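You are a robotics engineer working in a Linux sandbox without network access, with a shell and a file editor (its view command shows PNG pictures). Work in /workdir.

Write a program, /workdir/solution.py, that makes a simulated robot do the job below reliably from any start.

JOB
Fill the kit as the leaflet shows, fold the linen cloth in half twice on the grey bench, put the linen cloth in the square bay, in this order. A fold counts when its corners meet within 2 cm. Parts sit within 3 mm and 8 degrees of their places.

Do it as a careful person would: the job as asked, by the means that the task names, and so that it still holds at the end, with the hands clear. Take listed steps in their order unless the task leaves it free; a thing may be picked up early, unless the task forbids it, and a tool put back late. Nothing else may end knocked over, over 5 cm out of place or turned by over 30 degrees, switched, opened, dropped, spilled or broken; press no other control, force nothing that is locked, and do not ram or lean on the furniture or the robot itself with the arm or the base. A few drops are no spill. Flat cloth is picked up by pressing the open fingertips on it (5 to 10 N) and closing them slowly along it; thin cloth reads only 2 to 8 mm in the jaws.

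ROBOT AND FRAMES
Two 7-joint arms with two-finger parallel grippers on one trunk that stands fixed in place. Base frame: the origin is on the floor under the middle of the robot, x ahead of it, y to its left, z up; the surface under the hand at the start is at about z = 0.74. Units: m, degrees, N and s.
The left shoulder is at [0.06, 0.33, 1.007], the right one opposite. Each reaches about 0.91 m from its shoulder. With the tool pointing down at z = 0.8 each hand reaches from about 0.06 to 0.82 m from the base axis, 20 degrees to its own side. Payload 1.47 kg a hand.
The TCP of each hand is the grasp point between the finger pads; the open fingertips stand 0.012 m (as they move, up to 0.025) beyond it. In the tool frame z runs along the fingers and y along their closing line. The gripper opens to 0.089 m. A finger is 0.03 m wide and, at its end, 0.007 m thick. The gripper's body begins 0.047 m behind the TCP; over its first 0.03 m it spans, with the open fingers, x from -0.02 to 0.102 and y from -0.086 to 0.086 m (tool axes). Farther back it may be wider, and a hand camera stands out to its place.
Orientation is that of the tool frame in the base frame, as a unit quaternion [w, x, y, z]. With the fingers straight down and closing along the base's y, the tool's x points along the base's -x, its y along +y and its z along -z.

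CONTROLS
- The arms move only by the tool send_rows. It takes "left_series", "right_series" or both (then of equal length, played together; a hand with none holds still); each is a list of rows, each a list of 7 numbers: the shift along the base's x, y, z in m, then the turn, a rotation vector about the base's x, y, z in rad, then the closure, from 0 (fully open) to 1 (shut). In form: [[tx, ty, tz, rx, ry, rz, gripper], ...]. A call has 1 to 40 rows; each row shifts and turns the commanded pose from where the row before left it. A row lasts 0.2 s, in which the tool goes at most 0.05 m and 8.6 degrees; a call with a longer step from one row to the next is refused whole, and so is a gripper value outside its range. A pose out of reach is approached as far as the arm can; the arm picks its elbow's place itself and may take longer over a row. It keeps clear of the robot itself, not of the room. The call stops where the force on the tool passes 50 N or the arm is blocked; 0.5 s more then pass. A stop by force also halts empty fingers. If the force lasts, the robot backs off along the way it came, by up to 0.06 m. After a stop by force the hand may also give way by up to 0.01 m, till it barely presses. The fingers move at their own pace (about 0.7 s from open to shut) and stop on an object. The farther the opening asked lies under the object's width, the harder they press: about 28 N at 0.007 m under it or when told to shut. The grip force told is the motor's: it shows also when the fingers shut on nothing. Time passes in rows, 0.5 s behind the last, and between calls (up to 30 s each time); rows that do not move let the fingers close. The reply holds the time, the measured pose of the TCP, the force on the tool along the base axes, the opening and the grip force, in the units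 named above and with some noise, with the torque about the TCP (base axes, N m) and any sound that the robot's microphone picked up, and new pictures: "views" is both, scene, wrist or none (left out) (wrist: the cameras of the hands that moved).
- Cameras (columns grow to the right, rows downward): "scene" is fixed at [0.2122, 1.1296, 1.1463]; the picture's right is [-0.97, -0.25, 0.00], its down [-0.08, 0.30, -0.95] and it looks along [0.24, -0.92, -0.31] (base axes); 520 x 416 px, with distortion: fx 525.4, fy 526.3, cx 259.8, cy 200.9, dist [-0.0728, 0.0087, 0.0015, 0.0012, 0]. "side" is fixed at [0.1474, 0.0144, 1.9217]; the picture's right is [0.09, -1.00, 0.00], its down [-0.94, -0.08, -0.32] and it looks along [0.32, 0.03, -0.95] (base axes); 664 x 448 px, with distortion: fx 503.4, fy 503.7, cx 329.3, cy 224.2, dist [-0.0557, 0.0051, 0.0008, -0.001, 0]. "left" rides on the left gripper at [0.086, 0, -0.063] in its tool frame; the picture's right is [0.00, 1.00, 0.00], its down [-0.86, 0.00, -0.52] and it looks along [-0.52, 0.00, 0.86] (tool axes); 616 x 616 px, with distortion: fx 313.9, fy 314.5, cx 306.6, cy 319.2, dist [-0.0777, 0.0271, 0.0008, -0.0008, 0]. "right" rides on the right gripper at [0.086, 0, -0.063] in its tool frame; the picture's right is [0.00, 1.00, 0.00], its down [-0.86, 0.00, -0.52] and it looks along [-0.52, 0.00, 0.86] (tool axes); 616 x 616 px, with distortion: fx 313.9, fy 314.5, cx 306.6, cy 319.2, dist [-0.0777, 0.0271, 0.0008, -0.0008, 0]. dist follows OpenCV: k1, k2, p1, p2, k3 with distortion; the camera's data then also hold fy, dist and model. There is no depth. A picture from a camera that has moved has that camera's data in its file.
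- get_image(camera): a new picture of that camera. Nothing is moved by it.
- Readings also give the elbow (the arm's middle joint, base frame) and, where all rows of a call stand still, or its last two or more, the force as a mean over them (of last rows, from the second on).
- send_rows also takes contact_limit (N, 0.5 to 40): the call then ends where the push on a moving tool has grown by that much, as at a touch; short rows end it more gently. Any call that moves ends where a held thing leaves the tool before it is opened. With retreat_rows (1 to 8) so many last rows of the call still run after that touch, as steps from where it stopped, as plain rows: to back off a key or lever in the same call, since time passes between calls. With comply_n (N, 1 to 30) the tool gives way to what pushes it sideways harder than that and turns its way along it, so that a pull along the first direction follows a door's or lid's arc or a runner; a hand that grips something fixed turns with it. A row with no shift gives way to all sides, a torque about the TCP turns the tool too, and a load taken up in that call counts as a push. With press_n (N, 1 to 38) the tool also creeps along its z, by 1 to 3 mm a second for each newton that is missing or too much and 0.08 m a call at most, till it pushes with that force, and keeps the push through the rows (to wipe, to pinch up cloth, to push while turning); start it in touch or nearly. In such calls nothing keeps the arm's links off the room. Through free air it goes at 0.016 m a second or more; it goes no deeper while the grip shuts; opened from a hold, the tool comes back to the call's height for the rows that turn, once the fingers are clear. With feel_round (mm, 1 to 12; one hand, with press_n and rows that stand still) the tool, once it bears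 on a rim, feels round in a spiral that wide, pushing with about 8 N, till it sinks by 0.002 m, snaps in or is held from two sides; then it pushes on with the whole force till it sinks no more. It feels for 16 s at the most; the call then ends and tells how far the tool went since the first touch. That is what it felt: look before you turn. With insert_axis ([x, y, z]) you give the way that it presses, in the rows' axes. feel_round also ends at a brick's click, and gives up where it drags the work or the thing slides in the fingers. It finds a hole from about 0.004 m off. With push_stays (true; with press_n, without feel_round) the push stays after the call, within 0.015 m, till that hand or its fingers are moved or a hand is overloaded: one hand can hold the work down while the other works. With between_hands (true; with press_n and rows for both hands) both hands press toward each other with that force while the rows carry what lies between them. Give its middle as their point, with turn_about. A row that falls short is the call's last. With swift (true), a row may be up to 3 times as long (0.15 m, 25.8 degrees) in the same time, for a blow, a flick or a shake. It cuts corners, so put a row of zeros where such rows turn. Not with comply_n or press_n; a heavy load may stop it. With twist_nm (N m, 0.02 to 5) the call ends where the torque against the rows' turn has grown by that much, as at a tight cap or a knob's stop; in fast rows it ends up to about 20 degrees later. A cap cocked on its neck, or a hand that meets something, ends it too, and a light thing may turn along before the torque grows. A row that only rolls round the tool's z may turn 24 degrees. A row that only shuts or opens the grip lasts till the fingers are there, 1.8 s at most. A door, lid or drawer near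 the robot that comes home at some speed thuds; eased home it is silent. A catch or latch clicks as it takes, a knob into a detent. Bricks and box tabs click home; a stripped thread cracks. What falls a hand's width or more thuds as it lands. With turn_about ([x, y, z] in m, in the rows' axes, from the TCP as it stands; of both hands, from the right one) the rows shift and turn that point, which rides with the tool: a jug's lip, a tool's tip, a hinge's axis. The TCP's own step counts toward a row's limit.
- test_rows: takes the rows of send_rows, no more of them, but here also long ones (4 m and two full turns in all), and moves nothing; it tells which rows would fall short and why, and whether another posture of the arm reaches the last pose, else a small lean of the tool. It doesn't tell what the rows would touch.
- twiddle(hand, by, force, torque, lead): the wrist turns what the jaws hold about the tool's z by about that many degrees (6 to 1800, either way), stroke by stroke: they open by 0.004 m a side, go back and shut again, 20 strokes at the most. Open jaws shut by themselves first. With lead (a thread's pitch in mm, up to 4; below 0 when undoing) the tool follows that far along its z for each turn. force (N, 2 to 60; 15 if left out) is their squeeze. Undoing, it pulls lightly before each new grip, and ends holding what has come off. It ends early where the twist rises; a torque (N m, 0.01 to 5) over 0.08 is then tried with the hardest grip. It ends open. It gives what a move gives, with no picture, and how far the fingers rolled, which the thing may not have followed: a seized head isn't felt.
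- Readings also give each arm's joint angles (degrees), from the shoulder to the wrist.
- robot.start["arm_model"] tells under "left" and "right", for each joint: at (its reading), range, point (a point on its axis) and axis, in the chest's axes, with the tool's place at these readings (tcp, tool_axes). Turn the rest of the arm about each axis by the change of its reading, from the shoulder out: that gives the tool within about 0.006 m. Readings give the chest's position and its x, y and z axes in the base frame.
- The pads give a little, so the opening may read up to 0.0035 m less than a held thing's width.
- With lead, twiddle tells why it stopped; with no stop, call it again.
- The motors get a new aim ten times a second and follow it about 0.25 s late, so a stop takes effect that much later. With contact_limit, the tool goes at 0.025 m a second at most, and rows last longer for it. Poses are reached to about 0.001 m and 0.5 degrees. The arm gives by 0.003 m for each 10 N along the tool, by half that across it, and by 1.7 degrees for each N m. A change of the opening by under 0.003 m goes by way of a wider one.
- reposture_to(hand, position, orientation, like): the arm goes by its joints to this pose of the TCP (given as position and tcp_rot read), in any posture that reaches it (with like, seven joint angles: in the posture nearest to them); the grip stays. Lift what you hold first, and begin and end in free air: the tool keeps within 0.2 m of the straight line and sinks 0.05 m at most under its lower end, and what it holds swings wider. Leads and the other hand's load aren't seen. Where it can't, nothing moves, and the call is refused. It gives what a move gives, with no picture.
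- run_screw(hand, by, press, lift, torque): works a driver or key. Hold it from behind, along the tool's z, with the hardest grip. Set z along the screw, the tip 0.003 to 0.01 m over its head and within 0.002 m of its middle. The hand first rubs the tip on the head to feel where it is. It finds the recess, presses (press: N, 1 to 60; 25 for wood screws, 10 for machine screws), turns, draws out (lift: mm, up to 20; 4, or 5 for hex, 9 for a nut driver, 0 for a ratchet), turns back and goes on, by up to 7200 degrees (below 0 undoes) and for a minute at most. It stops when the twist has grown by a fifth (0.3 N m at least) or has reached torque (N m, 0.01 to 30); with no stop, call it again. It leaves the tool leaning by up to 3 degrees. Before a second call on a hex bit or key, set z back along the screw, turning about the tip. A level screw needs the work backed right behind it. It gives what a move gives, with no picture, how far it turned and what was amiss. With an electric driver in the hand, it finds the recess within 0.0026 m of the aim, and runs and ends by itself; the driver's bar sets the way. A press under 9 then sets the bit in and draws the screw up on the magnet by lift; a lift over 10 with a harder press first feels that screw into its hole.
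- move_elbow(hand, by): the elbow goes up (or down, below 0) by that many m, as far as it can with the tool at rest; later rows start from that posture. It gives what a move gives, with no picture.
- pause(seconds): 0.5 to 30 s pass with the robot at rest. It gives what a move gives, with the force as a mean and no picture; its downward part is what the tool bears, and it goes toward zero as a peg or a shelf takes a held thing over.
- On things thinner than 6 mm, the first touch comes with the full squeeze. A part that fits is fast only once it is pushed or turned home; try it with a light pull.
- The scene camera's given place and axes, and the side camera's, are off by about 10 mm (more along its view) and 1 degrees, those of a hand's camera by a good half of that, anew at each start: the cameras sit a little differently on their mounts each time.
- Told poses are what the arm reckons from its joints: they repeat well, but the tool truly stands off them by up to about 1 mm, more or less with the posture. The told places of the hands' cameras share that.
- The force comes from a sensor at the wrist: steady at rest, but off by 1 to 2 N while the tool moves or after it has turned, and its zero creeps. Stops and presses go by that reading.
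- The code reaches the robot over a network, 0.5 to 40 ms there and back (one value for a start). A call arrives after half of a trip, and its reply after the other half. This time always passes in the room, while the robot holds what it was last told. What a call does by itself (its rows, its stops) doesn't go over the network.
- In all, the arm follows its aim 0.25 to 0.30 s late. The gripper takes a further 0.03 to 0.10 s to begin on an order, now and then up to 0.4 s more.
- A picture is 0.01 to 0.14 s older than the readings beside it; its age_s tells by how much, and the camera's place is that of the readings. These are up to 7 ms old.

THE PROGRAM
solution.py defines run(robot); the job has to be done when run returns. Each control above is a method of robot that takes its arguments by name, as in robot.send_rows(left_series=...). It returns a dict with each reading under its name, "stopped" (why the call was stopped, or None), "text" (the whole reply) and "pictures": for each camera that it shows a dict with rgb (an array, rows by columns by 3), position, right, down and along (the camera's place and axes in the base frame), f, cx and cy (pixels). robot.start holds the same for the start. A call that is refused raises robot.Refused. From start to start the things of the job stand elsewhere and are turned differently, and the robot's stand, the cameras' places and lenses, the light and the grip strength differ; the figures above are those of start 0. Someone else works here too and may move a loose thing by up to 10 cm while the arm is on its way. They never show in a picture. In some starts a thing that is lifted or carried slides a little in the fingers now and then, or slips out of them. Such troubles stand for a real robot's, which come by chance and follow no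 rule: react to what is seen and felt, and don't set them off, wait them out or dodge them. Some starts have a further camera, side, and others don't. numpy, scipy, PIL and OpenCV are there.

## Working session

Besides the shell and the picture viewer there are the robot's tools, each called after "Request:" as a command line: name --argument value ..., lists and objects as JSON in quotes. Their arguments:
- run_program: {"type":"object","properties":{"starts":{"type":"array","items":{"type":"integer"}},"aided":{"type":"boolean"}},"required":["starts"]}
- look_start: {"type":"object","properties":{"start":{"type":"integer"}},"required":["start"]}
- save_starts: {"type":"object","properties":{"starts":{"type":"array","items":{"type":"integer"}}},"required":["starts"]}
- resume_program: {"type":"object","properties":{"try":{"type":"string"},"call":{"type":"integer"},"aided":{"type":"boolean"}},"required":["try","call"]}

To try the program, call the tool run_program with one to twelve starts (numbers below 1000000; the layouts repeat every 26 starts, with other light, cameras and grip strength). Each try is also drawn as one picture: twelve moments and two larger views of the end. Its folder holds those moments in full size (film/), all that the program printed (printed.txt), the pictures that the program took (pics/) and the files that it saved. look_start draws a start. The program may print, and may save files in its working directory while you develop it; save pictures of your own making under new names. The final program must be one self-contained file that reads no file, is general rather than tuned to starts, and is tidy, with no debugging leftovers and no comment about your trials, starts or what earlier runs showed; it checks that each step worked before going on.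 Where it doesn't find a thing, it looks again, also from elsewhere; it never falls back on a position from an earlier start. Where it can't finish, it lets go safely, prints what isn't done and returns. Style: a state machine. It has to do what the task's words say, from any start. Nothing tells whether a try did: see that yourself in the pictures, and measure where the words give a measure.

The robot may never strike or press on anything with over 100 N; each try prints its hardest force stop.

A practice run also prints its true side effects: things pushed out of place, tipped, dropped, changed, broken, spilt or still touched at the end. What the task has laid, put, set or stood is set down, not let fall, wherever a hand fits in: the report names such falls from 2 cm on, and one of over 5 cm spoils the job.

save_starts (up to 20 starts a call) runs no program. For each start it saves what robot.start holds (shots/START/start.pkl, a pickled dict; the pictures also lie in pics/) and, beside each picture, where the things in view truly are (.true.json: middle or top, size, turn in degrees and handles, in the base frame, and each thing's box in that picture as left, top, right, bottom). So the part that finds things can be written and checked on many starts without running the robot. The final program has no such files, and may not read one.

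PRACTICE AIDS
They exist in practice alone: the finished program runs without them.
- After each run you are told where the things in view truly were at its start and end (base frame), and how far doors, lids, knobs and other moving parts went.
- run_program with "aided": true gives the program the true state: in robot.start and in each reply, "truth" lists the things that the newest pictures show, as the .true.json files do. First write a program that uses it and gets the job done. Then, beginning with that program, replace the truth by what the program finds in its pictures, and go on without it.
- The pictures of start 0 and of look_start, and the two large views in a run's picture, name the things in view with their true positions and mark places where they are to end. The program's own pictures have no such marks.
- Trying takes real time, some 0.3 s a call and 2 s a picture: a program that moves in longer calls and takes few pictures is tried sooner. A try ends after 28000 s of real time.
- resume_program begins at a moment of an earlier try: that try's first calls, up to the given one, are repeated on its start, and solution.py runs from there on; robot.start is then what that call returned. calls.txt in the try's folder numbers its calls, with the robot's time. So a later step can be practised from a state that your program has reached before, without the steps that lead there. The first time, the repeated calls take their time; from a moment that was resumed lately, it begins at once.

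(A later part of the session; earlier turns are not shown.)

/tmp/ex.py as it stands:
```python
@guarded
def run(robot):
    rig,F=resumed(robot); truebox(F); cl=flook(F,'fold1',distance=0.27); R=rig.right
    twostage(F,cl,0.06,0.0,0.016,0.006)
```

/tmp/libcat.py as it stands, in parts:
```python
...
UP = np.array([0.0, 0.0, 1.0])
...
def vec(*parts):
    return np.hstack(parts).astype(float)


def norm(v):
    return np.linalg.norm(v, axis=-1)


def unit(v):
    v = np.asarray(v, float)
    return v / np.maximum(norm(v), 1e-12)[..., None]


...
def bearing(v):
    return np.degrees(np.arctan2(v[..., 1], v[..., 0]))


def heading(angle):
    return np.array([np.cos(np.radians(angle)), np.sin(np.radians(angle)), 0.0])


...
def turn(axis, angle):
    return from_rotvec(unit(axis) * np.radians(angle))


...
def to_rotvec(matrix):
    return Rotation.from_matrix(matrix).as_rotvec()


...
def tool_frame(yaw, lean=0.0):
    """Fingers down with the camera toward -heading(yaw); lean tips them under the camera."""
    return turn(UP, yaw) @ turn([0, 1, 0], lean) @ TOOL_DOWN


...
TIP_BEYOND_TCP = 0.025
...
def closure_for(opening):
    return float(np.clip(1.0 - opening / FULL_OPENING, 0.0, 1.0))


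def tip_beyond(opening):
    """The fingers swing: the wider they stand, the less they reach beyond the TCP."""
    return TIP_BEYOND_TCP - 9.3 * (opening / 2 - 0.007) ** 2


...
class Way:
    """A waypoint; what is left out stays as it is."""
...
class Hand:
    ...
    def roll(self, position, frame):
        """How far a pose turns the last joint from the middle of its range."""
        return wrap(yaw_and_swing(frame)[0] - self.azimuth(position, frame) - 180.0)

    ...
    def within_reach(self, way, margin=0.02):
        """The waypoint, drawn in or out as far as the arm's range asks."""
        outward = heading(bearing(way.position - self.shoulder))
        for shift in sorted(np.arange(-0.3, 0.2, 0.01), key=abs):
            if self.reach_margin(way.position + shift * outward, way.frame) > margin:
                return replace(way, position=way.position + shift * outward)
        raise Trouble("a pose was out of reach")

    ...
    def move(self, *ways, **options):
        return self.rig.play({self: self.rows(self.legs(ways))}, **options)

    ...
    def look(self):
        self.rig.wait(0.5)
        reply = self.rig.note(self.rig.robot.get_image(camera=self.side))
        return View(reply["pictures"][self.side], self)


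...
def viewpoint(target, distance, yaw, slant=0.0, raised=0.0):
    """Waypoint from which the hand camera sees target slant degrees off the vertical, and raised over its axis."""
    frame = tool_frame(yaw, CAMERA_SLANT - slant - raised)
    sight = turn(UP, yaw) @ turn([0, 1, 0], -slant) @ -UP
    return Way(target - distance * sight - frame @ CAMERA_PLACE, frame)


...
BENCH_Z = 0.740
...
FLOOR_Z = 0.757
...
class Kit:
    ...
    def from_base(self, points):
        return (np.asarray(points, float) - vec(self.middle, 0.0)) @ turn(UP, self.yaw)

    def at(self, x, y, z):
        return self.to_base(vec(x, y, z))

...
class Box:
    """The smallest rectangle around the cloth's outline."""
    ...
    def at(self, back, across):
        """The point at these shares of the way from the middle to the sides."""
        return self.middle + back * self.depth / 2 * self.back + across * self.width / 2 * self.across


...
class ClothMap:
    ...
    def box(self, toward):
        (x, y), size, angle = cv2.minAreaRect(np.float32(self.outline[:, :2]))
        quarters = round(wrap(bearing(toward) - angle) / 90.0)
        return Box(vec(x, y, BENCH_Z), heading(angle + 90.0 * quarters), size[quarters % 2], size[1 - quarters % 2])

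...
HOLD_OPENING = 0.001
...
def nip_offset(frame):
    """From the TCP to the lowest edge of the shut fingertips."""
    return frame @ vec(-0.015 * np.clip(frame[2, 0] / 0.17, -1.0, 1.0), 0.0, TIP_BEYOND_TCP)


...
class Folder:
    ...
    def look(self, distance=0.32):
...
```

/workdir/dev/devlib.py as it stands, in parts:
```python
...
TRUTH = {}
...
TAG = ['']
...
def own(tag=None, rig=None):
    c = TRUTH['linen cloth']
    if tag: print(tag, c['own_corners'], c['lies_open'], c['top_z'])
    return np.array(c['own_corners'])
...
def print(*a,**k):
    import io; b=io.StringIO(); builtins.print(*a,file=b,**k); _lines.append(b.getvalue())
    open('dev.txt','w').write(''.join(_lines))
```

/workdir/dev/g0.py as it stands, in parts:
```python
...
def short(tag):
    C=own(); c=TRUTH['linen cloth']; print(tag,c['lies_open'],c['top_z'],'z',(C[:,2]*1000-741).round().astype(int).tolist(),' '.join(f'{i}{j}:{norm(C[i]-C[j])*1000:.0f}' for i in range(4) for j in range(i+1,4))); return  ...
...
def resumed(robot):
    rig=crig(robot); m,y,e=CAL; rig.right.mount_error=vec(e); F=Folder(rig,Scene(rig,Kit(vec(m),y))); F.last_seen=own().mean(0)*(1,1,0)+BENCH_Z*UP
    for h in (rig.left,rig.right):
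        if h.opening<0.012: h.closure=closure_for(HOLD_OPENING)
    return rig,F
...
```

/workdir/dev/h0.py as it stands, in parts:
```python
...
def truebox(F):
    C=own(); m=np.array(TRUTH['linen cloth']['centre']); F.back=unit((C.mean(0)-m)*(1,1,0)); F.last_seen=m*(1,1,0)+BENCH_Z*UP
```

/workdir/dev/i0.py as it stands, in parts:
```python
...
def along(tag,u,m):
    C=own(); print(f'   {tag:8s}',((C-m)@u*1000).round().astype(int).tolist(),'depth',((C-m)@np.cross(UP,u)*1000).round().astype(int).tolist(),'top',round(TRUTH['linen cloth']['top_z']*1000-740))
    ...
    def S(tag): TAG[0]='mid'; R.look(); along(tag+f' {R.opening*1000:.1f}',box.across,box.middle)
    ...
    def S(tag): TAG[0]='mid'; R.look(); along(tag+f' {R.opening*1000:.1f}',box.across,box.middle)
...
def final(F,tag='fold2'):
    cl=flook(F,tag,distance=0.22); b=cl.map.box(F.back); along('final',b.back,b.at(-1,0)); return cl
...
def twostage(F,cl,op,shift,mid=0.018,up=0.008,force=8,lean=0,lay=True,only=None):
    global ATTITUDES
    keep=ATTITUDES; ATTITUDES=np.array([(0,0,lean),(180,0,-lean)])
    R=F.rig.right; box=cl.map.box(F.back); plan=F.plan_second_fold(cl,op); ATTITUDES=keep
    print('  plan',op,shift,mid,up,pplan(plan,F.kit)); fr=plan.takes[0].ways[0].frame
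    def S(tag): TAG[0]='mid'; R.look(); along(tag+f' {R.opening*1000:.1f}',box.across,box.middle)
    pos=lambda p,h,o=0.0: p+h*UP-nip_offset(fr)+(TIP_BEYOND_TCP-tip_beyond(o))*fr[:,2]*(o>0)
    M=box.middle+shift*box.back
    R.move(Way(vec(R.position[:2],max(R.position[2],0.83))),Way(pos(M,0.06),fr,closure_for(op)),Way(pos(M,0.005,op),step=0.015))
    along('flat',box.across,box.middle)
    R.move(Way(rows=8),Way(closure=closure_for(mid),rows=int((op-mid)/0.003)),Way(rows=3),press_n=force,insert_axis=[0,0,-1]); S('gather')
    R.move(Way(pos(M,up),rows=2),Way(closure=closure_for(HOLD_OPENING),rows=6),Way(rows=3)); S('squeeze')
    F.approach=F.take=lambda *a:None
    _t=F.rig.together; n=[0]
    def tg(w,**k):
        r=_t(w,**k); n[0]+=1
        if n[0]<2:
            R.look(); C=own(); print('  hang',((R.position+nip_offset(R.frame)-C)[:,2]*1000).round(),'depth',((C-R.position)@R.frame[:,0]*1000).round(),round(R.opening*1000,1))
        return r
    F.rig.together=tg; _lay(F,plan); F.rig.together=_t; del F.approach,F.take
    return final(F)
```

Request:
resume_program --try "050_start0" --call 101 --aided true

```text
start 0: the program ran to its end; ended at 282 s after 32 calls; force stops 0; side effects: none; picture: runs/056_start0/film.png
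truly, at the start (base frame, m): green gel jar middle [0.432, 0.355, 0.766], turned -100.0 degrees; blue gel jar middle [0.445, 0.298, 0.766], turned 0.0 degrees; pink gel jar middle [0.364, 0.533, 0.754], turned -78.0 degrees; purple gel jar middle [0.515, 0.377, 0.766], turned 95.0 degrees; beige gel jar middle [0.505, 0.295, 0.766], turned 107.0 degrees; ring mould middle [0.427, 0.523, 0.751], turned 147.0 degrees; mixing beaker middle [0.626, 0.405, 0.772], turned 27.0 degrees; gloss bottle middle [0.385, 0.438, 0.791], turned 125.0 degrees; yellow tint bottle middle [0.377, 0.35, 0.787], turned -49.0 degrees; red tint bottle middle [0.666, 0.339, 0.787], turned 37.0 degrees; small resin bottle middle [0.588, 0.497, 0.787], turned 167.0 degrees; linen cloth middle [0.571, -0.324, 0.76], its own corners [[0.644, -0.424, 0.741], [0.592, -0.345, 0.741], [0.525, -0.253, 0.741], [0.463, -0.361, 0.741]], 25% lying open; grey bench top [0.735, 0.205, 0.74], turned -90.0 degrees; square bay top [0.512, -0.006, 0.757], turned -90.0 degrees; class kit middle [0.512, 0.077, 0.762], turned -90.0 degrees; kit board middle [0.63, 0.175, 0.75], turned -90.0 degrees
truly, at the end (base frame, m): green gel jar middle [0.432, 0.355, 0.766], turned -100.0 degrees; blue gel jar middle [0.445, 0.298, 0.766], turned 0.0 degrees; pink gel jar middle [0.364, 0.533, 0.754], turned -78.0 degrees; purple gel jar middle [0.515, 0.377, 0.766], turned 95.0 degrees; beige gel jar middle [0.505, 0.295, 0.766], turned 107.0 degrees; ring mould middle [0.427, 0.523, 0.751], turned 147.0 degrees; mixing beaker middle [0.626, 0.405, 0.772], turned 27.0 degrees; gloss bottle middle [0.385, 0.438, 0.791], turned 125.0 degrees; yellow tint bottle middle [0.377, 0.35, 0.787], turned -49.0 degrees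; red tint bottle middle [0.666, 0.339, 0.787], turned 37.0 degrees; small resin bottle middle [0.588, 0.497, 0.787], turned 167.0 degrees; linen cloth middle [0.455, -0.263, 0.743], its own corners [[0.396, -0.328, 0.741], [0.397, -0.323, 0.74], [0.397, -0.335, 0.742], [0.366, -0.31, 0.741]], 29% lying open; grey bench top [0.735, 0.205, 0.74], turned -90.0 degrees; square bay top [0.512, -0.006, 0.757], turned -90.0 degrees; class kit middle [0.512, 0.077, 0.762], turned -90.0 degrees; kit board middle [0.63, 0.175, 0.75], turned -90.0 degrees
```

```bash
cd /workdir && H=0.12 ./cshow '05[56]' mid,fold2 4
```

```text
== 055_start0
fold1 0.5 0.754 z [2, 1, 2, 0] 01:8 02:268 03:271 12:275 13:278 23:4
   area 0.505 box 141x279 [8, 8, 4, 10]
  plan 0.06 -0.025 0.016 0.006 cost 0.0 back -180 n6 end [-0.04 -0.34] [((0, 0, 0), (0, 0, 0))]
   flat     [-132, -139, 136, 139] depth [65, 61, 64, 64] top 12
   gather 15.5 [-120, -124, 117, 127] depth [59, 55, 56, 57] top 27
   squeeze 2.5 [-119, -122, 117, 130] depth [59, 54, 60, 55] top 28
  hang [132. 131. 131. 152.] depth [-44. -36. -52. -20.] 2.5
fold2 0.26 0.765 z [0, 6, 0, 0] 01:53 02:7 03:56 12:56 13:50 23:52
   area 0.267 box 172x142 [16, 30, 20, 38]
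   final    [122, 128, 129, 171] depth [69, 17, 72, 41] top 25
== 056_start0
fold1 0.5 0.754 z [2, 1, 2, 0] 01:8 02:268 03:271 12:275 13:278 23:4
   area 0.506 box 142x280 [8, 9, 5, 11]
  plan 0.06 0.0 0.016 0.006 cost 0.0 back -180 n6 end [-0.04 -0.34] [((0, 0, 0), (0, 0, 0))]
   flat     [-133, -140, 135, 138] depth [65, 61, 65, 65] top 14
   gather 15.5 [-114, -118, 112, 122] depth [64, 61, 63, 64] top 27
   squeeze 2.5 [-112, -113, 112, 127] depth [66, 64, 67, 64] top 30
  hang [120. 121. 115. 145.] depth [-52. -48. -62. -37.] 2.5
fold2 0.29 0.76 z [0, -1, 1, 0] 01:5 02:7 03:35 12:12 13:34 23:40
   area 0.301 box 169x144 [16, 25, 15, 7]
   final    [139, 138, 138, 169] depth [65, 60, 72, 47] top 20
```

View /workdir/v/a.png

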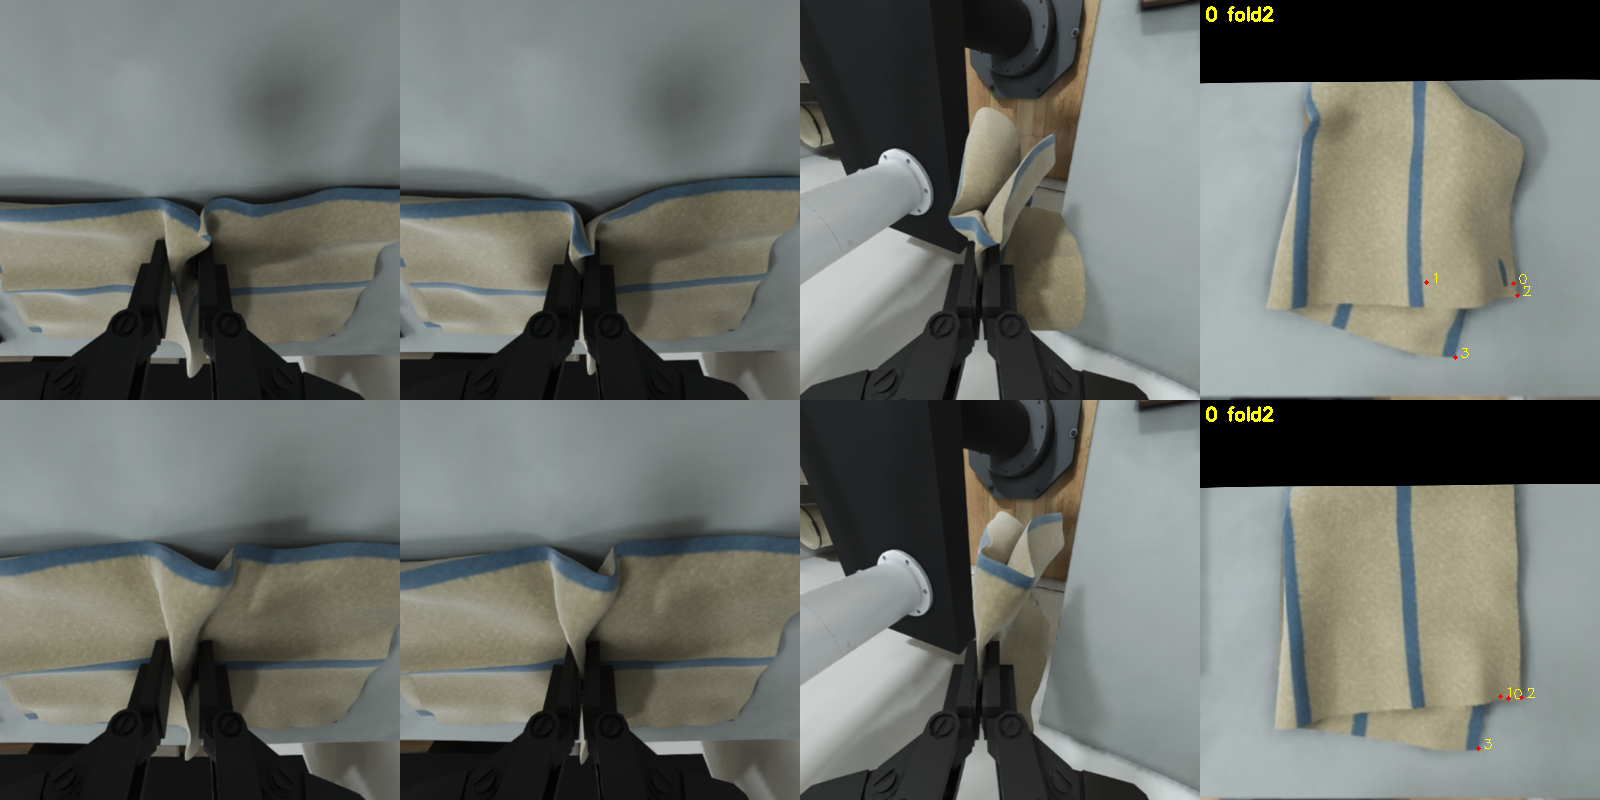

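```bash
cd /workdir && python3 - <<'E'
s=open('dev/i0.py').read()
s=s.replace("""    R.move(Way(pos(M,up),rows=2),Way(closure=closure_for(HOLD_OPENING),rows=6),Way(rows=3)); S('squeeze')
""","""    if up is None: R.move(Way(rows=4),Way(closure=1.0),Way(rows=3),press_n=force,insert_axis=[0,0,-1])
    elif up<0: R.move(Way(pos(M,-up),rows=2),Way(rows=2),Way(closure=1.0),Way(rows=3))
    else: R.move(Way(pos(M,up),rows=2),Way(closure=closure_for(HOLD_OPENING),rows=6),Way(rows=3))
    S('squeeze')
""")
open('dev/i0.py','w').write(s)
E
./ex 032_start0 'twostage(F,cl,0.06,0.0,0.024,None,10)'
```

```text
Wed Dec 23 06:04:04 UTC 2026
```

Request:
resume_program --try "050_start0" --call 101 --aided true

```text
start 0: the program ran to its end; ended at 271 s after 32 calls; force stops 0; side effects: none; picture: runs/057_start0/film.png
truly, at the start (base frame, m): green gel jar middle [0.432, 0.355, 0.766], turned -100.0 degrees; blue gel jar middle [0.445, 0.298, 0.766], turned 0.0 degrees; pink gel jar middle [0.364, 0.533, 0.754], turned -78.0 degrees; purple gel jar middle [0.515, 0.377, 0.766], turned 95.0 degrees; beige gel jar middle [0.505, 0.295, 0.766], turned 107.0 degrees; ring mould middle [0.427, 0.523, 0.751], turned 147.0 degrees; mixing beaker middle [0.626, 0.405, 0.772], turned 27.0 degrees; gloss bottle middle [0.385, 0.438, 0.791], turned 125.0 degrees; yellow tint bottle middle [0.377, 0.35, 0.787], turned -49.0 degrees; red tint bottle middle [0.666, 0.339, 0.787], turned 37.0 degrees; small resin bottle middle [0.588, 0.497, 0.787], turned 167.0 degrees; linen cloth middle [0.571, -0.324, 0.76], its own corners [[0.644, -0.424, 0.741], [0.592, -0.345, 0.741], [0.525, -0.253, 0.741], [0.463, -0.361, 0.741]], 25% lying open; grey bench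 top [0.735, 0.205, 0.74], turned -90.0 degrees; square bay top [0.512, -0.006, 0.757], turned -90.0 degrees; class kit middle [0.512, 0.077, 0.762], turned -90.0 degrees; kit board middle [0.63, 0.175, 0.75], turned -90.0 degrees
truly, at the end (base frame, m): green gel jar middle [0.432, 0.355, 0.766], turned -100.0 degrees; blue gel jar middle [0.445, 0.298, 0.766], turned 0.0 degrees; pink gel jar middle [0.364, 0.533, 0.754], turned -78.0 degrees; purple gel jar middle [0.515, 0.377, 0.766], turned 95.0 degrees; beige gel jar middle [0.505, 0.295, 0.766], turned 107.0 degrees; ring mould middle [0.427, 0.523, 0.751], turned 147.0 degrees; mixing beaker middle [0.626, 0.405, 0.772], turned 27.0 degrees; gloss bottle middle [0.385, 0.438, 0.791], turned 125.0 degrees; yellow tint bottle middle [0.377, 0.35, 0.787], turned -49.0 degrees; red tint bottle middle [0.666, 0.339, 0.787], turned 37.0 degrees; small resin bottle middle [0.588, 0.497, 0.787], turned 167.0 degrees; linen cloth middle [0.458, -0.261, 0.743], its own corners [[0.398, -0.328, 0.741], [0.398, -0.323, 0.741], [0.394, -0.326, 0.743], [0.367, -0.297, 0.741]], 28% lying open; grey bench top [0.735, 0.205, 0.74], turned -90.0 degrees; square bay top [0.512, -0.006, 0.757], turned -90.0 degrees; class kit middle [0.512, 0.077, 0.762], turned -90.0 degrees; kit board middle [0.63, 0.175, 0.75], turned -90.0 degrees
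```

```bash
cd /workdir && ./ex 032_start0 'twostage(F,cl,0.085,0.0,0.03,None,10)'
```

```text
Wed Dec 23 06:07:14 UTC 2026
```

Request:
resume_program --try "050_start0" --call 101 --aided true

```text
start 0: the program ran to its end; ended at 269 s after 32 calls; force stops 0; side effects: none; picture: runs/058_start0/film.png
truly, at the start (base frame, m): green gel jar middle [0.432, 0.355, 0.766], turned -100.0 degrees; blue gel jar middle [0.445, 0.298, 0.766], turned 0.0 degrees; pink gel jar middle [0.364, 0.533, 0.754], turned -78.0 degrees; purple gel jar middle [0.515, 0.377, 0.766], turned 95.0 degrees; beige gel jar middle [0.505, 0.295, 0.766], turned 107.0 degrees; ring mould middle [0.427, 0.523, 0.751], turned 147.0 degrees; mixing beaker middle [0.626, 0.405, 0.772], turned 27.0 degrees; gloss bottle middle [0.385, 0.438, 0.791], turned 125.0 degrees; yellow tint bottle middle [0.377, 0.35, 0.787], turned -49.0 degrees; red tint bottle middle [0.666, 0.339, 0.787], turned 37.0 degrees; small resin bottle middle [0.588, 0.497, 0.787], turned 167.0 degrees; linen cloth middle [0.571, -0.324, 0.76], its own corners [[0.644, -0.424, 0.741], [0.592, -0.345, 0.741], [0.525, -0.253, 0.741], [0.463, -0.361, 0.741]], 25% lying open; grey bench top [0.735, 0.205, 0.74], turned -90.0 degrees; square bay top [0.512, -0.006, 0.757], turned -90.0 degrees; class kit middle [0.512, 0.077, 0.762], turned -90.0 degrees; kit board middle [0.63, 0.175, 0.75], turned -90.0 degrees
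truly, at the end (base frame, m): green gel jar middle [0.432, 0.355, 0.766], turned -100.0 degrees; blue gel jar middle [0.445, 0.298, 0.766], turned 0.0 degrees; pink gel jar middle [0.364, 0.533, 0.754], turned -78.0 degrees; purple gel jar middle [0.515, 0.377, 0.766], turned 95.0 degrees; beige gel jar middle [0.505, 0.295, 0.766], turned 107.0 degrees; ring mould middle [0.427, 0.523, 0.751], turned 147.0 degrees; mixing beaker middle [0.626, 0.405, 0.772], turned 27.0 degrees; gloss bottle middle [0.385, 0.438, 0.791], turned 125.0 degrees; yellow tint bottle middle [0.377, 0.35, 0.787], turned -49.0 degrees; red tint bottle middle [0.666, 0.339, 0.787], turned 37.0 degrees; small resin bottle middle [0.588, 0.497, 0.787], turned 167.0 degrees; linen cloth middle [0.454, -0.265, 0.745], its own corners [[0.395, -0.328, 0.741], [0.395, -0.322, 0.741], [0.391, -0.332, 0.744], [0.379, -0.327, 0.745]], 26% lying open; grey bench top [0.735, 0.205, 0.74], turned -90.0 degrees; square bay top [0.512, -0.006, 0.757], turned -90.0 degrees; class kit middle [0.512, 0.077, 0.762], turned -90.0 degrees; kit board middle [0.63, 0.175, 0.75], turned -90.0 degrees
```

```bash
cd /workdir && H=0.12 ./cshow '05[78]' mid,fold2 4
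```

```text
== 057_start0
fold1 0.5 0.754 z [2, 1, 2, 0] 01:8 02:268 03:271 12:275 13:278 23:4
   area 0.507 box 142x279 [8, 9, 5, 11]
  plan 0.06 0.0 0.024 None cost 0.0 back -180 n6 end [-0.04 -0.34] [((0, 0, 0), (0, 0, 0))]
   flat     [-133, -140, 135, 138] depth [65, 61, 65, 65] top 14
   gather 22.7 [-115, -121, 116, 121] depth [63, 61, 63, 64] top 26
   squeeze 4.7 [-113, -116, 109, 121] depth [62, 59, 61, 64] top 29
  hang [119. 121. 116. 144.] depth [-56. -50. -57. -28.] 2.5
fold2 0.28 0.762 z [0, 0, 2, 0] 01:5 02:5 03:44 12:5 13:40 23:40
   area 0.291 box 170x146 [19, 27, 24, 7]
   final    [136, 137, 140, 169] depth [75, 70, 73, 46] top 22
== 058_start0
fold1 0.5 0.754 z [2, 1, 2, 0] 01:8 02:268 03:271 12:275 13:278 23:4
   area 0.505 box 141x279 [8, 8, 5, 10]
  plan 0.085 0.0 0.03 None cost 0.0 back -180 n6 end [-0.05 -0.34] [((0, 0, 0), (0, 0, 0))]
   flat     [-132, -139, 136, 139] depth [65, 61, 64, 64] top 14
   gather 29.3 [-104, -111, 109, 113] depth [62, 59, 60, 62] top 38
   squeeze 2.7 [-98, -98, 100, 111] depth [63, 60, 58, 61] top 40
  hang [105. 109.  99. 112.] depth [-53. -45. -64. -56.] 2.7
fold2 0.26 0.77 z [0, 0, 3, 4] 01:6 02:6 03:17 12:11 13:17 23:13
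   area 0.28 box 155x140 [10, 5, 22, 5]
   final    [138, 138, 142, 154] depth [66, 60, 70, 65] top 30
```

View /workdir/v/a.png

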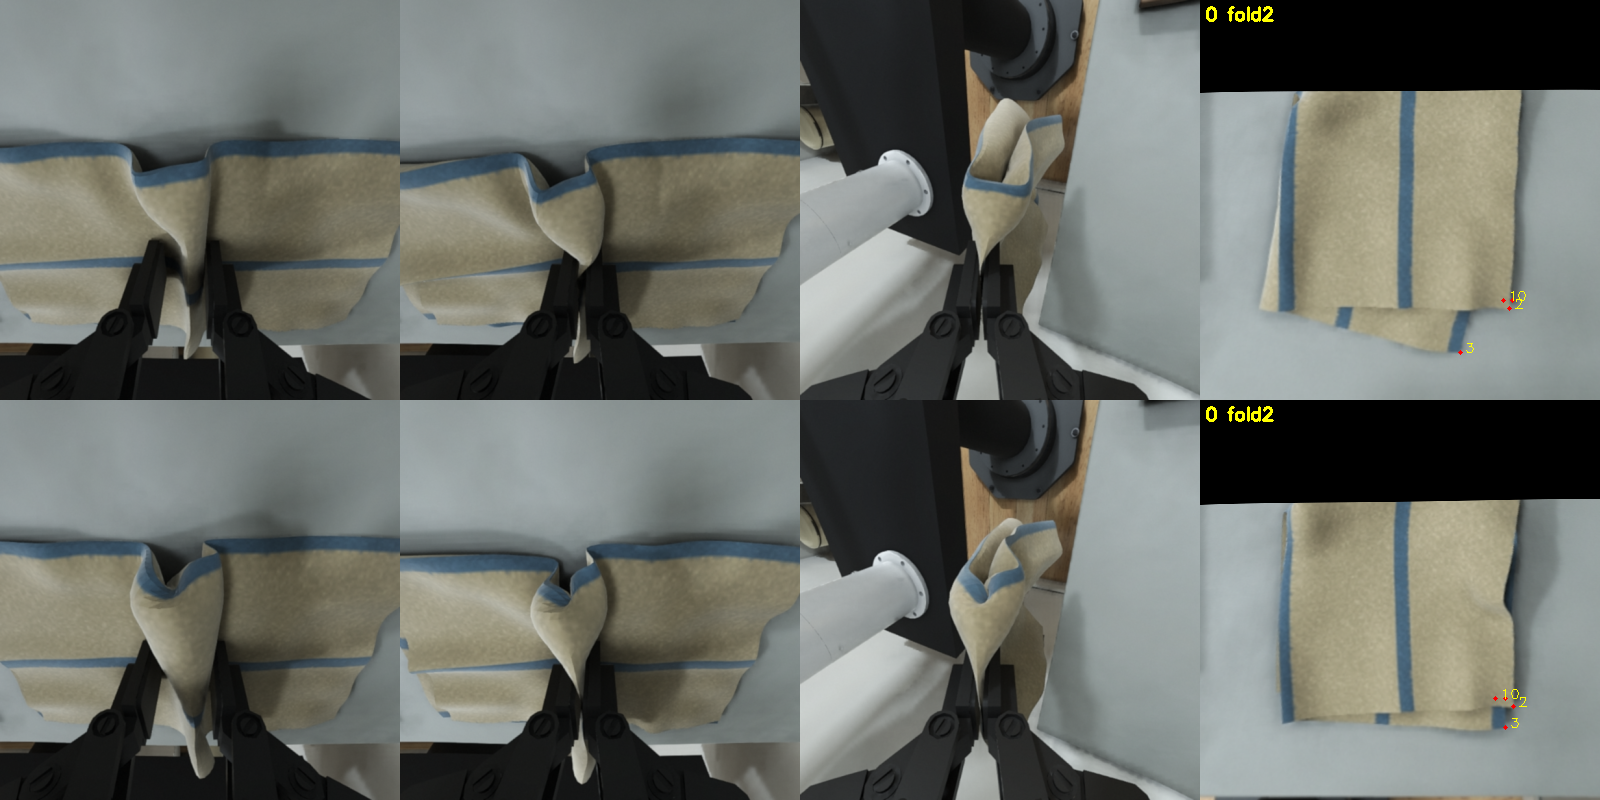

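```bash
cd /workdir && sed -n 110,231p src/d_kit.py
```

```text
        x, y, _ = np.moveaxis(self.from_base(points), -1, 0)
        under_leaflet = (x > LEAFLET_X[0]) & (y > LEAFLET_Y[0]) & (y < LEAFLET_Y[1])
        return (x > BENCH_FRONT - 0.007) & ~under_leaflet & (on_kit | (self.surface(points) <= BOARD_Z))

    def surface(self, points, margin=0.0):
        """Height of what is under the points, with each step moved outward by margin."""
        x, y, _ = np.moveaxis(self.from_base(points), -1, 0)

        def within(xs, ys, grown):
            return (x > xs[0] - grown) & (x < xs[1] + grown) & (y > ys[0] - grown) & (y < ys[1] + grown)

        return np.select([within(BAY_X, BAY_Y, -margin), within(KIT_X, KIT_Y, margin),
                          within(RAIL_X, KIT_Y, margin + 0.008), within(BOARD_X, BOARD_Y, margin)],
                         [FLOOR_Z, RIM_Z, RAIL_Z, BOARD_Z], BENCH_Z)


def level_grid(xs, ys, z):
    """Points of a level, laid out like an image with x along its rows' index."""
    x, y = np.meshgrid(xs, ys, indexing="ij")
    return np.stack([x, y, np.full_like(x, z)], -1)


def circle(count):
    angles = np.arange(count) * 2 * np.pi / count
    return np.column_stack([np.cos(angles), np.sin(angles), np.zeros(count)])


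def match_pockets(view, parts, around, radius):
    """Best match of the pockets' pattern near a place: its score, the kit and the level it seems to be at."""
    cell, middle = 0.002, vec(0.0, 0.09, 0.0)
    model = level_grid(np.arange(-52, 53) * cell, np.arange(-39, 40) * cell, 0.0)
    steps = np.arange(-radius - 0.11, radius + 0.11, cell)
    picture, best = tones(view.rgb), (-1.0, None, None)
    for level in RIM_Z + np.arange(-0.015, 0.016, 0.006):
        ground = level_grid(around[0] + steps, around[1] + steps, level)
        flat = view.sample(picture, ground)
        for yaw in range(-12, 13, 4):
            points = model @ turn(UP, yaw) + middle
            pattern = np.full(model.shape, WOOD, np.float32)
            for part in parts:
                pattern[norm(points[..., :2] - part.pocket) < part.pocket_radius] = part.mark
            scores = cv2.matchTemplate(flat, tones(pattern), cv2.TM_CCOEFF_NORMED)
            _, score, _, (column, row) = cv2.minMaxLoc(scores)
            if score > best[0]:
                best = score, Kit((ground[row + 52, column + 39] - turn(UP, yaw) @ middle)[:2], yaw), level
    return best


def rim_pixels(view, parts, kit, level, reach):
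    """Where the pockets' rims show: the pixels, and for each its pocket as x, y and radius."""
    outward, offsets = circle(32), np.arange(-reach, reach + 1e-6, 0.0002)
    pixels, pockets = [], []
    for part in parts:
        centre = vec(part.pocket, level)
        spokes = kit.to_base(centre + outward[:, None] * (part.pocket_radius + offsets)[:, None])
        profiles = view.sample(view.smooth, spokes)
        rise = np.gradient(profiles @ vec(0.5, 0.5, 0.0), axis=1)
        for spoke, slope, profile in zip(spokes, rise, profiles):
            peaks = [i for i in range(1, len(slope) - 1)
                     if slope[i - 1] <= slope[i] > slope[i + 1] and slope[i] > max(1.5, 0.4 * slope.max())]
            if peaks and profile[-1, 0] > 50:
                near = np.clip(slope - 0.6 * slope[peaks[-1]], 0, None) * (abs(np.arange(len(slope)) - peaks[-1]) < 5)
                pixels.append(view.project(near @ spoke / near.sum()))
                pockets.append(vec(part.pocket, part.pocket_radius))
    return np.reshape(pixels, (-1, 2)), np.reshape(pockets, (-1, 3))


def rim_misses(view, kit, pixels, pockets):
    return norm(kit.from_base(view.on_level(pixels, RIM_Z))[:, :2] - pockets[:, :2]) - pockets[:, 2]


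def colour_cast(views, kit):
    """What the light and the camera add to the two colour axes, as the kit's wood tells."""
    wood = kit.to_base(level_grid([-0.054, 0.0, 0.054], np.arange(0.02, 0.16, 0.01), RIM_Z)).reshape(-1, 3)
    return np.median(np.vstack([tones(view.sample(view.rgb, wood)) for view in views]), 0)[1:] - WOOD_HUE


def calibrate(views, around):
    """Fit the kit's place and the camera's mounting error to pictures of the empty pockets."""
    def apply(values):
        for view in views:
            view.calibrate(values[3:])
        return Kit(values[:2], np.degrees(values[2]))

    def misses(values):
        kit = apply(values)
        return 1000.0 * vec(*[rim_misses(view, kit, *rim) for view, rim in zip(views, rims)], values[3:] / 100.0)

    rims = []
    for view in views:
        score, kit, level = match_pockets(view, LEAFLET, around, 0.03)
        if score < 0.55:
            raise Trouble("the kit's pockets do not show")
        rims.append(rim_pixels(view, LEAFLET, kit, level, 0.005))
    values = vec(kit.middle, np.radians(kit.yaw), np.zeros(6))
    for reach in (0.002, 0.002, None):
        values = least_squares(misses, values, loss="soft_l1", f_scale=0.2, x_scale=0.001).x
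        kit = apply(values)
        if reach:
            rims = [rim_pixels(view, LEAFLET, kit, RIM_Z, reach) for view in views]
    if np.median(abs(misses(values))) > 0.5:
        raise Trouble("the pictures of the kit do not agree")
    return apply(values), values[3:]


def pocket_shift(view, parts, kit, hidden):
    """By how much empty pockets stand off their reckoned places; points behind hidden ones are left out."""
    pixels, pockets = rim_pixels(view, parts, kit, RIM_Z, 0.0025)
    mask = view.clear.copy()
    for points in hidden:
        cv2.fillConvexPoly(mask, cv2.convexHull(view.project(points).astype(np.int32)), 0.0)
    shown = sample(cv2.erode(mask, np.ones((9, 9))), pixels) > 0.99
    if shown.sum() < 14:
        return np.zeros(3)

    def misses(shift):
        points = kit.from_base(view.on_level(pixels[shown], RIM_Z + shift[2]) - shift)
        return 1000.0 * vec(norm(points[:, :2] - pockets[shown, :2]) - pockets[shown, 2], shift * (0.2, 0.2, 0.5))

    return least_squares(misses, np.zeros(3), loss="cauchy", f_scale=0.3, x_scale=0.001).x
```

```bash
cd /workdir && cat > dev/j2.py <<'E'
def nway(p,fr0,back,tilt,**k):
    f=turn(np.cross(back,UP),tilt)@fr0; return Way(vec(p)-nip_offset(f),f,**k)
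def grab(F,M,ridge,op,snap_,sweep=np.zeros(3),force=10,tilt=0.0,back=None):
    R=F.rig.right; fr0=min([tool_frame(ridge+s) for s in (0,180)],key=lambda f:abs(R.roll(M,f))); fr=fr0 if not tilt else turn(np.cross(back,UP),tilt)@fr0
    pos=lambda p,h,o=0.0: p+h*UP-nip_offset(fr)+(TIP_BEYOND_TCP-tip_beyond(o))*fr[:,2]*(o>0)
    A=M+sweep
    R.move(Way(vec(R.position[:2],max(R.position[2],0.83))),Way(pos(A,0.07),fr,closure_for(op)),Way(pos(A,0.007,op),step=0.015))
    R.move(Way(rows=8),Way(R.position-sweep*(1-snap_/op),closure=closure_for(max(snap_,HOLD_OPENING)),rows=int((op-snap_)/0.003)),Way(rows=2),Way(closure=1.0),Way(rows=3),press_n=force,insert_axis=[0,0,-1])
    print('  grab',round(R.opening*1000,1),'z',round((R.position+nip_offset(fr))[2]*1000-740,1)); TAG[0]='mid'; R.look(); short('  held'); return fr0
def drag(F,fr0,back,end,pts,tilt,z):
    R=F.rig.right; W=lambda d,h,t,**k: nway(vec(end[:2],z)+d*back+h*UP,fr0,back,t,**k)
    for i,(d,h,t) in enumerate(pts):
        R.move(W(d,h,t,step=0.015),Way(rows=3 if i==0 else 1))
        if i==0: R.look(); short('  hang')
    w=W(0,0.013,tilt,step=0.01); R.move(w); R.look(); short(f'  down {R.opening*1000:.1f}')
    R.move(Way(closure=closure_for(0.02),rows=4),Way(rows=2),Way(w.position-0.06*w.frame[:,2],step=0.008),Way(w.position-0.06*w.frame[:,2]+0.05*UP))
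def fold2y(F,cl,op=0.088,sn=0.03,shift=0.0):
    R=F.rig.right; box=cl.map.box(F.back); along('flat',box.across,box.middle)
    fr0=grab(F,box.middle+shift*box.back,bearing(box.back),op,sn); R.move(Way(R.position+0.08*UP,step=0.015))
    back=-heading(F.kit.yaw+90); fr0=min([tool_frame(F.kit.yaw+s) for s in (0,180)],key=lambda f:norm(to_rotvec(f@fr0.T)))
    end=F.kit.at(0,-0.30,BENCH_Z); L=0.10; run=0.21
    drag(F,fr0,back,end,[(run+0.02,L+0.07,35),(run,L+0.02,35),(run*0.75,L*0.8,35),(run*0.5,L*0.57,35),(run*0.25,L*0.33,35)],35,BENCH_Z)
    F.back=back; F.last_seen=end+0.03*back; return final(F)
def stow(F,cl,op=0.045,gap=0.008,tilt=0.0,side=0.0):
    R=F.rig.right; box=cl.map.box(F.back); E=box.at(-1,side); N=E+(op-gap)*box.back
    fr0=grab(F,N,bearing(box.across),op,0.0,-op/2*box.back,8,tilt,box.back)
    back=-heading(F.kit.yaw+90); fr0=min([tool_frame(F.kit.yaw+s) for s in (0,180)],key=lambda f:norm(to_rotvec(f@fr0.T)))
    end=F.kit.at(0,-0.045,FLOOR_Z); D=(N-end)@back
    drag(F,fr0,back,end,[(D-0.04,0.06,30),(D-0.10,0.075,30),(0.10,0.07,30),(0.03,0.035,30)],30,FLOOR_Z)
    TAG[0]='bay'; F.last_seen=F.kit.at(0,-0.083,FLOOR_Z)
    for yaw in (-110,-180,-250): R.move(R.within_reach(viewpoint(F.last_seen,0.25,yaw,15,12))); R.look()
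    short('bay'); print(F.kit.from_base(own()).round(3).tolist(),F.kit.from_base(np.array(TRUTH['linen cloth']['corners'])).round(3).tolist())
E
sed -i 's#"dev/i0.py /tmp/ex.py"#"dev/i0.py dev/j2.py /tmp/ex.py"#' ex
./ex 032_start0 'rig.left.travel(Way(vec(0.36,0.45,LOOK_Z),tool_frame(-200.0))); stow(F,fold2y(F,cl))'
```

```text
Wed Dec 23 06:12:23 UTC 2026
```

Request:
resume_program --try "050_start0" --call 101 --aided true

```text
start 0: the program ran to its end; ended at 288 s after 42 calls; force stops 0; side effects: none; picture: runs/059_start0/film.png
truly, at the start (base frame, m): green gel jar middle [0.432, 0.355, 0.766], turned -100.0 degrees; blue gel jar middle [0.445, 0.298, 0.766], turned 0.0 degrees; pink gel jar middle [0.364, 0.533, 0.754], turned -78.0 degrees; purple gel jar middle [0.515, 0.377, 0.766], turned 95.0 degrees; beige gel jar middle [0.505, 0.295, 0.766], turned 107.0 degrees; ring mould middle [0.427, 0.523, 0.751], turned 147.0 degrees; mixing beaker middle [0.626, 0.405, 0.772], turned 27.0 degrees; gloss bottle middle [0.385, 0.438, 0.791], turned 125.0 degrees; yellow tint bottle middle [0.377, 0.35, 0.787], turned -49.0 degrees; red tint bottle middle [0.666, 0.339, 0.787], turned 37.0 degrees; small resin bottle middle [0.588, 0.497, 0.787], turned 167.0 degrees; linen cloth middle [0.571, -0.324, 0.76], its own corners [[0.644, -0.424, 0.741], [0.592, -0.345, 0.741], [0.525, -0.253, 0.741], [0.463, -0.361, 0.741]], 25% lying open; grey bench top [0.735, 0.205, 0.74], turned -90.0 degrees; square bay top [0.512, -0.006, 0.757], turned -90.0 degrees; class kit middle [0.512, 0.077, 0.762], turned -90.0 degrees; kit board middle [0.63, 0.175, 0.75], turned -90.0 degrees
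truly, at the end (base frame, m): green gel jar middle [0.432, 0.355, 0.766], turned -100.0 degrees; blue gel jar middle [0.445, 0.298, 0.766], turned 0.0 degrees; pink gel jar middle [0.364, 0.533, 0.754], turned -78.0 degrees; purple gel jar middle [0.515, 0.377, 0.766], turned 95.0 degrees; beige gel jar middle [0.505, 0.295, 0.766], turned 107.0 degrees; ring mould middle [0.427, 0.523, 0.751], turned 147.0 degrees; mixing beaker middle [0.626, 0.405, 0.772], turned 27.0 degrees; gloss bottle middle [0.385, 0.438, 0.791], turned 125.0 degrees; yellow tint bottle middle [0.377, 0.35, 0.787], turned -49.0 degrees; red tint bottle middle [0.666, 0.339, 0.787], turned 37.0 degrees; small resin bottle middle [0.588, 0.497, 0.787], turned 167.0 degrees; linen cloth middle [0.508, -0.261, 0.744], its own corners [[0.449, -0.331, 0.749], [0.448, -0.326, 0.75], [0.445, -0.321, 0.741], [0.457, -0.337, 0.741]], 25% lying open; grey bench top [0.735, 0.205, 0.74], turned -90.0 degrees; square bay top [0.512, -0.006, 0.757], turned -90.0 degrees; class kit middle [0.512, 0.077, 0.762], turned -90.0 degrees; kit board middle [0.63, 0.175, 0.75], turned -90.0 degrees
```

```bash
cd /workdir && H=0.12 ./cshow '059' mid,fold2,bay 4
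```

```text
== 059_start0
fold1 0.5 0.754 z [2, 1, 2, 0] 01:8 02:268 03:271 12:275 13:278 23:4
   area 0.506 box 142x280 [9, 8, 6, 10]
   flat     [-133, -140, 135, 138] depth [65, 61, 64, 64] top 14
  grab 3.2 z 1.4
  held 0.35 0.782 z [3, 3, 2, 1] 01:3 02:201 03:208 12:202 13:209 23:7
  hang 0.1 0.94 z [66, 72, 64, 54] 01:8 02:24 03:18 12:29 13:26 23:19
  down 3.2 0.24 0.781 z [9, 9, 0, 0] 01:4 02:14 03:13 12:11 13:16 23:19
fold2 0.26 0.761 z [8, 9, 0, 0] 01:5 02:14 03:12 12:11 13:16 23:20
   area 0.265 box 148x142 [10, 9, 3, 17]
   final    [140, 136, 130, 148] depth [-63, -65, -67, -57] top 21
  grab 0.0 z 2.9
  held 0.24 0.765 z [8, 9, 0, 0] 01:5 02:13 03:13 12:11 13:17 23:20
  ! 288.0 ['stopped in row 4 (right hand): the held thing left the tool; the commanded pose is now the measured one']
TROUBLE stopped in row 4 (right hand): the held thing left the tool; the commanded pose is now the measured one
```

View /workdir/v/a.png

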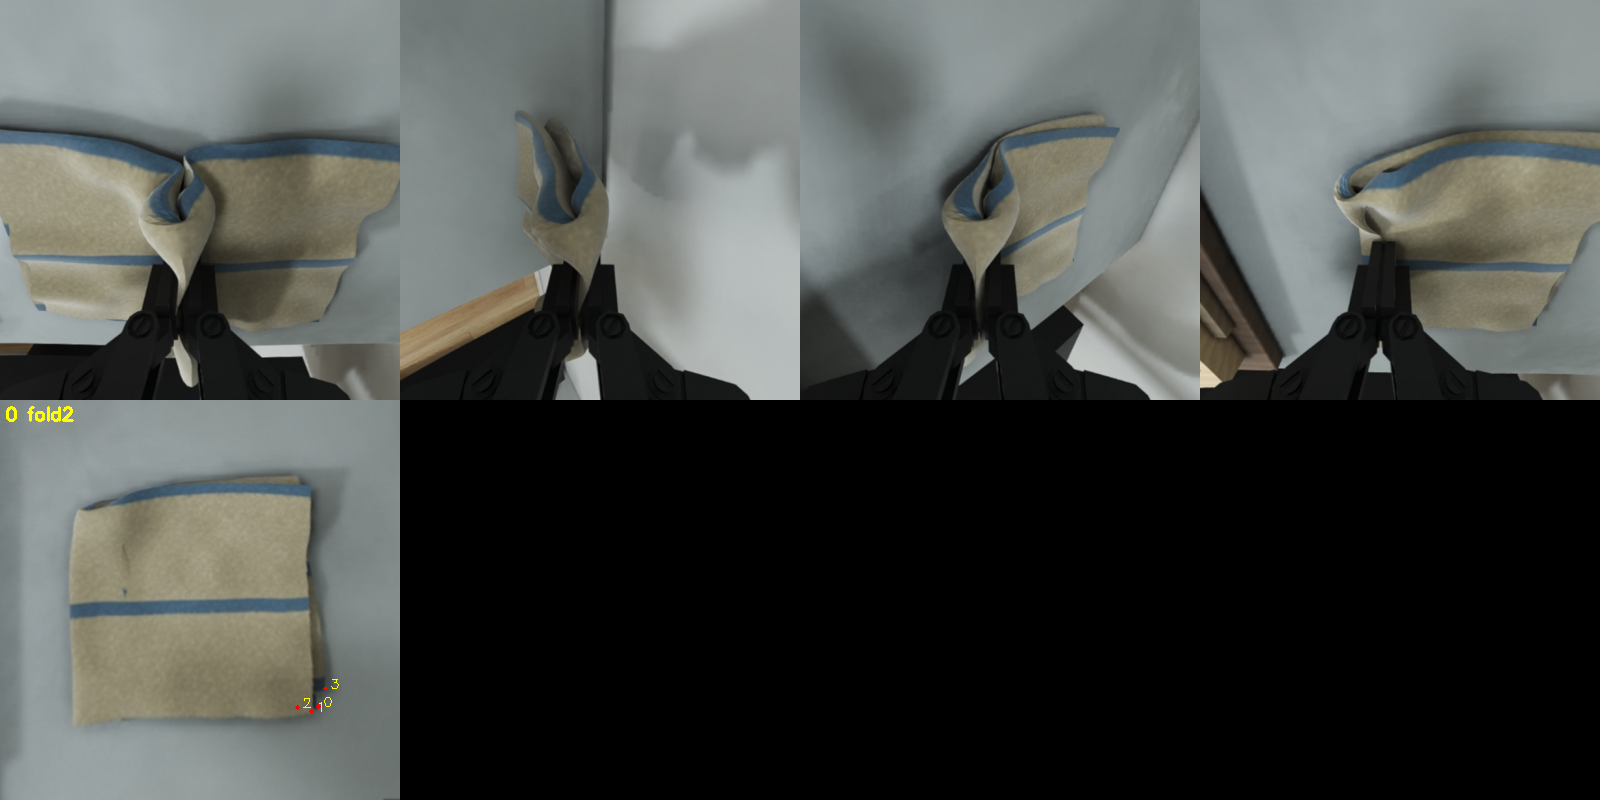

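```bash
cd /workdir && cat >> dev/j2.py <<'E'
def tbox():
    C=own(); m=np.array(TRUTH['linen cloth']['centre']); u=unit((C[2]+C[3]-C[0]-C[1])*(1,1,0)); b=np.cross(UP,u); b*=np.sign(b@(C.mean(0)-m))
    return Box(vec((C.mean(0)-0.065*b)[:2],BENCH_Z),b,0.14,0.28)
def hangtest(F,op,sn,force,shift=0.0,**k):
    R=F.rig.right; box=tbox(); C=own(); u=unit(C[2]-C[1]); print('test',op,sn,force,shift,k,'c0-c1 %.0f c3-c2 %.0f'%((C[1]-C[0])@u*1000,(C[3]-C[2])@u*1000))
    fr=grab(F,box.middle+shift*box.back,bearing(box.back),op,sn,force=force,**k)
    R.move(Way(R.position+0.08*UP,step=0.015),Way(R.position+0.17*UP,step=0.02),Way(rows=4)); R.look(); C=own(); n=R.position+nip_offset(fr)
    print('  hang',((n-C)[:,2]*1000).round(),'depth',((C-n)@box.back*1000).round(),'side',((C-n)@u*1000).round(),round(R.opening*1000,1))
E
cat > qx <<'E'
#!/bin/bash
cd /workdir; cat > /tmp/ex.py <<F
@guarded
def run(robot):
    rig,F=resumed(robot); truebox(F); R=rig.right
    $2
F
./rs $1 "dev/i0.py dev/j2.py /tmp/ex.py"
E
chmod +x qx; ./qx 032_start0 'hangtest(F,0.088,0.03,16)'
```

```text
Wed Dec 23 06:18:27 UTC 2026
```

Request:
resume_program --try "050_start0" --call 101 --aided true

```text
start 0: the program ran to its end; ended at 300 s after 5 calls; force stops 0; side effects: linen is still touched; picture: runs/060_start0/film.png
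truly, at the start (base frame, m): green gel jar middle [0.432, 0.355, 0.766], turned -100.0 degrees; blue gel jar middle [0.445, 0.298, 0.766], turned 0.0 degrees; pink gel jar middle [0.364, 0.533, 0.754], turned -78.0 degrees; purple gel jar middle [0.515, 0.377, 0.766], turned 95.0 degrees; beige gel jar middle [0.505, 0.295, 0.766], turned 107.0 degrees; ring mould middle [0.427, 0.523, 0.751], turned 147.0 degrees; mixing beaker middle [0.626, 0.405, 0.772], turned 27.0 degrees; gloss bottle middle [0.385, 0.438, 0.791], turned 125.0 degrees; yellow tint bottle middle [0.377, 0.35, 0.787], turned -49.0 degrees; red tint bottle middle [0.666, 0.339, 0.787], turned 37.0 degrees; small resin bottle middle [0.588, 0.497, 0.787], turned 167.0 degrees; linen cloth middle [0.571, -0.324, 0.76], its own corners [[0.644, -0.424, 0.741], [0.592, -0.345, 0.741], [0.525, -0.253, 0.741], [0.463, -0.361, 0.741]], 25% lying open; grey bench top [0.735, 0.205, 0.74], turned -90.0 degrees; square bay top [0.512, -0.006, 0.757], turned -90.0 degrees; class kit middle [0.512, 0.077, 0.762], turned -90.0 degrees; kit board middle [0.63, 0.175, 0.75], turned -90.0 degrees
truly, at the end (base frame, m): green gel jar middle [0.432, 0.355, 0.766], turned -100.0 degrees; blue gel jar middle [0.445, 0.298, 0.766], turned 0.0 degrees; pink gel jar middle [0.364, 0.533, 0.754], turned -78.0 degrees; purple gel jar middle [0.515, 0.377, 0.766], turned 95.0 degrees; beige gel jar middle [0.505, 0.295, 0.766], turned 107.0 degrees; ring mould middle [0.427, 0.523, 0.751], turned 147.0 degrees; mixing beaker middle [0.626, 0.405, 0.772], turned 27.0 degrees; gloss bottle middle [0.385, 0.438, 0.791], turned 125.0 degrees; yellow tint bottle middle [0.377, 0.35, 0.787], turned -49.0 degrees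; red tint bottle middle [0.666, 0.339, 0.787], turned 37.0 degrees; small resin bottle middle [0.588, 0.497, 0.787], turned 167.0 degrees; linen cloth middle [0.443, -0.28, 0.746], its own corners [[0.379, -0.376, 0.744], [0.382, -0.379, 0.743], [0.382, -0.188, 0.743], [0.383, -0.183, 0.741]], 36% lying open; grey bench top [0.735, 0.205, 0.74], turned -90.0 degrees; square bay top [0.512, -0.006, 0.757], turned -90.0 degrees; class kit middle [0.512, 0.077, 0.762], turned -90.0 degrees; kit board middle [0.63, 0.175, 0.75], turned -90.0 degrees
```

```bash
cd /workdir && ./qx 032_start0 'hangtest(F,0.088,0.055,10)'
```

```text
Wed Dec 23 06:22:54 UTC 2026
```

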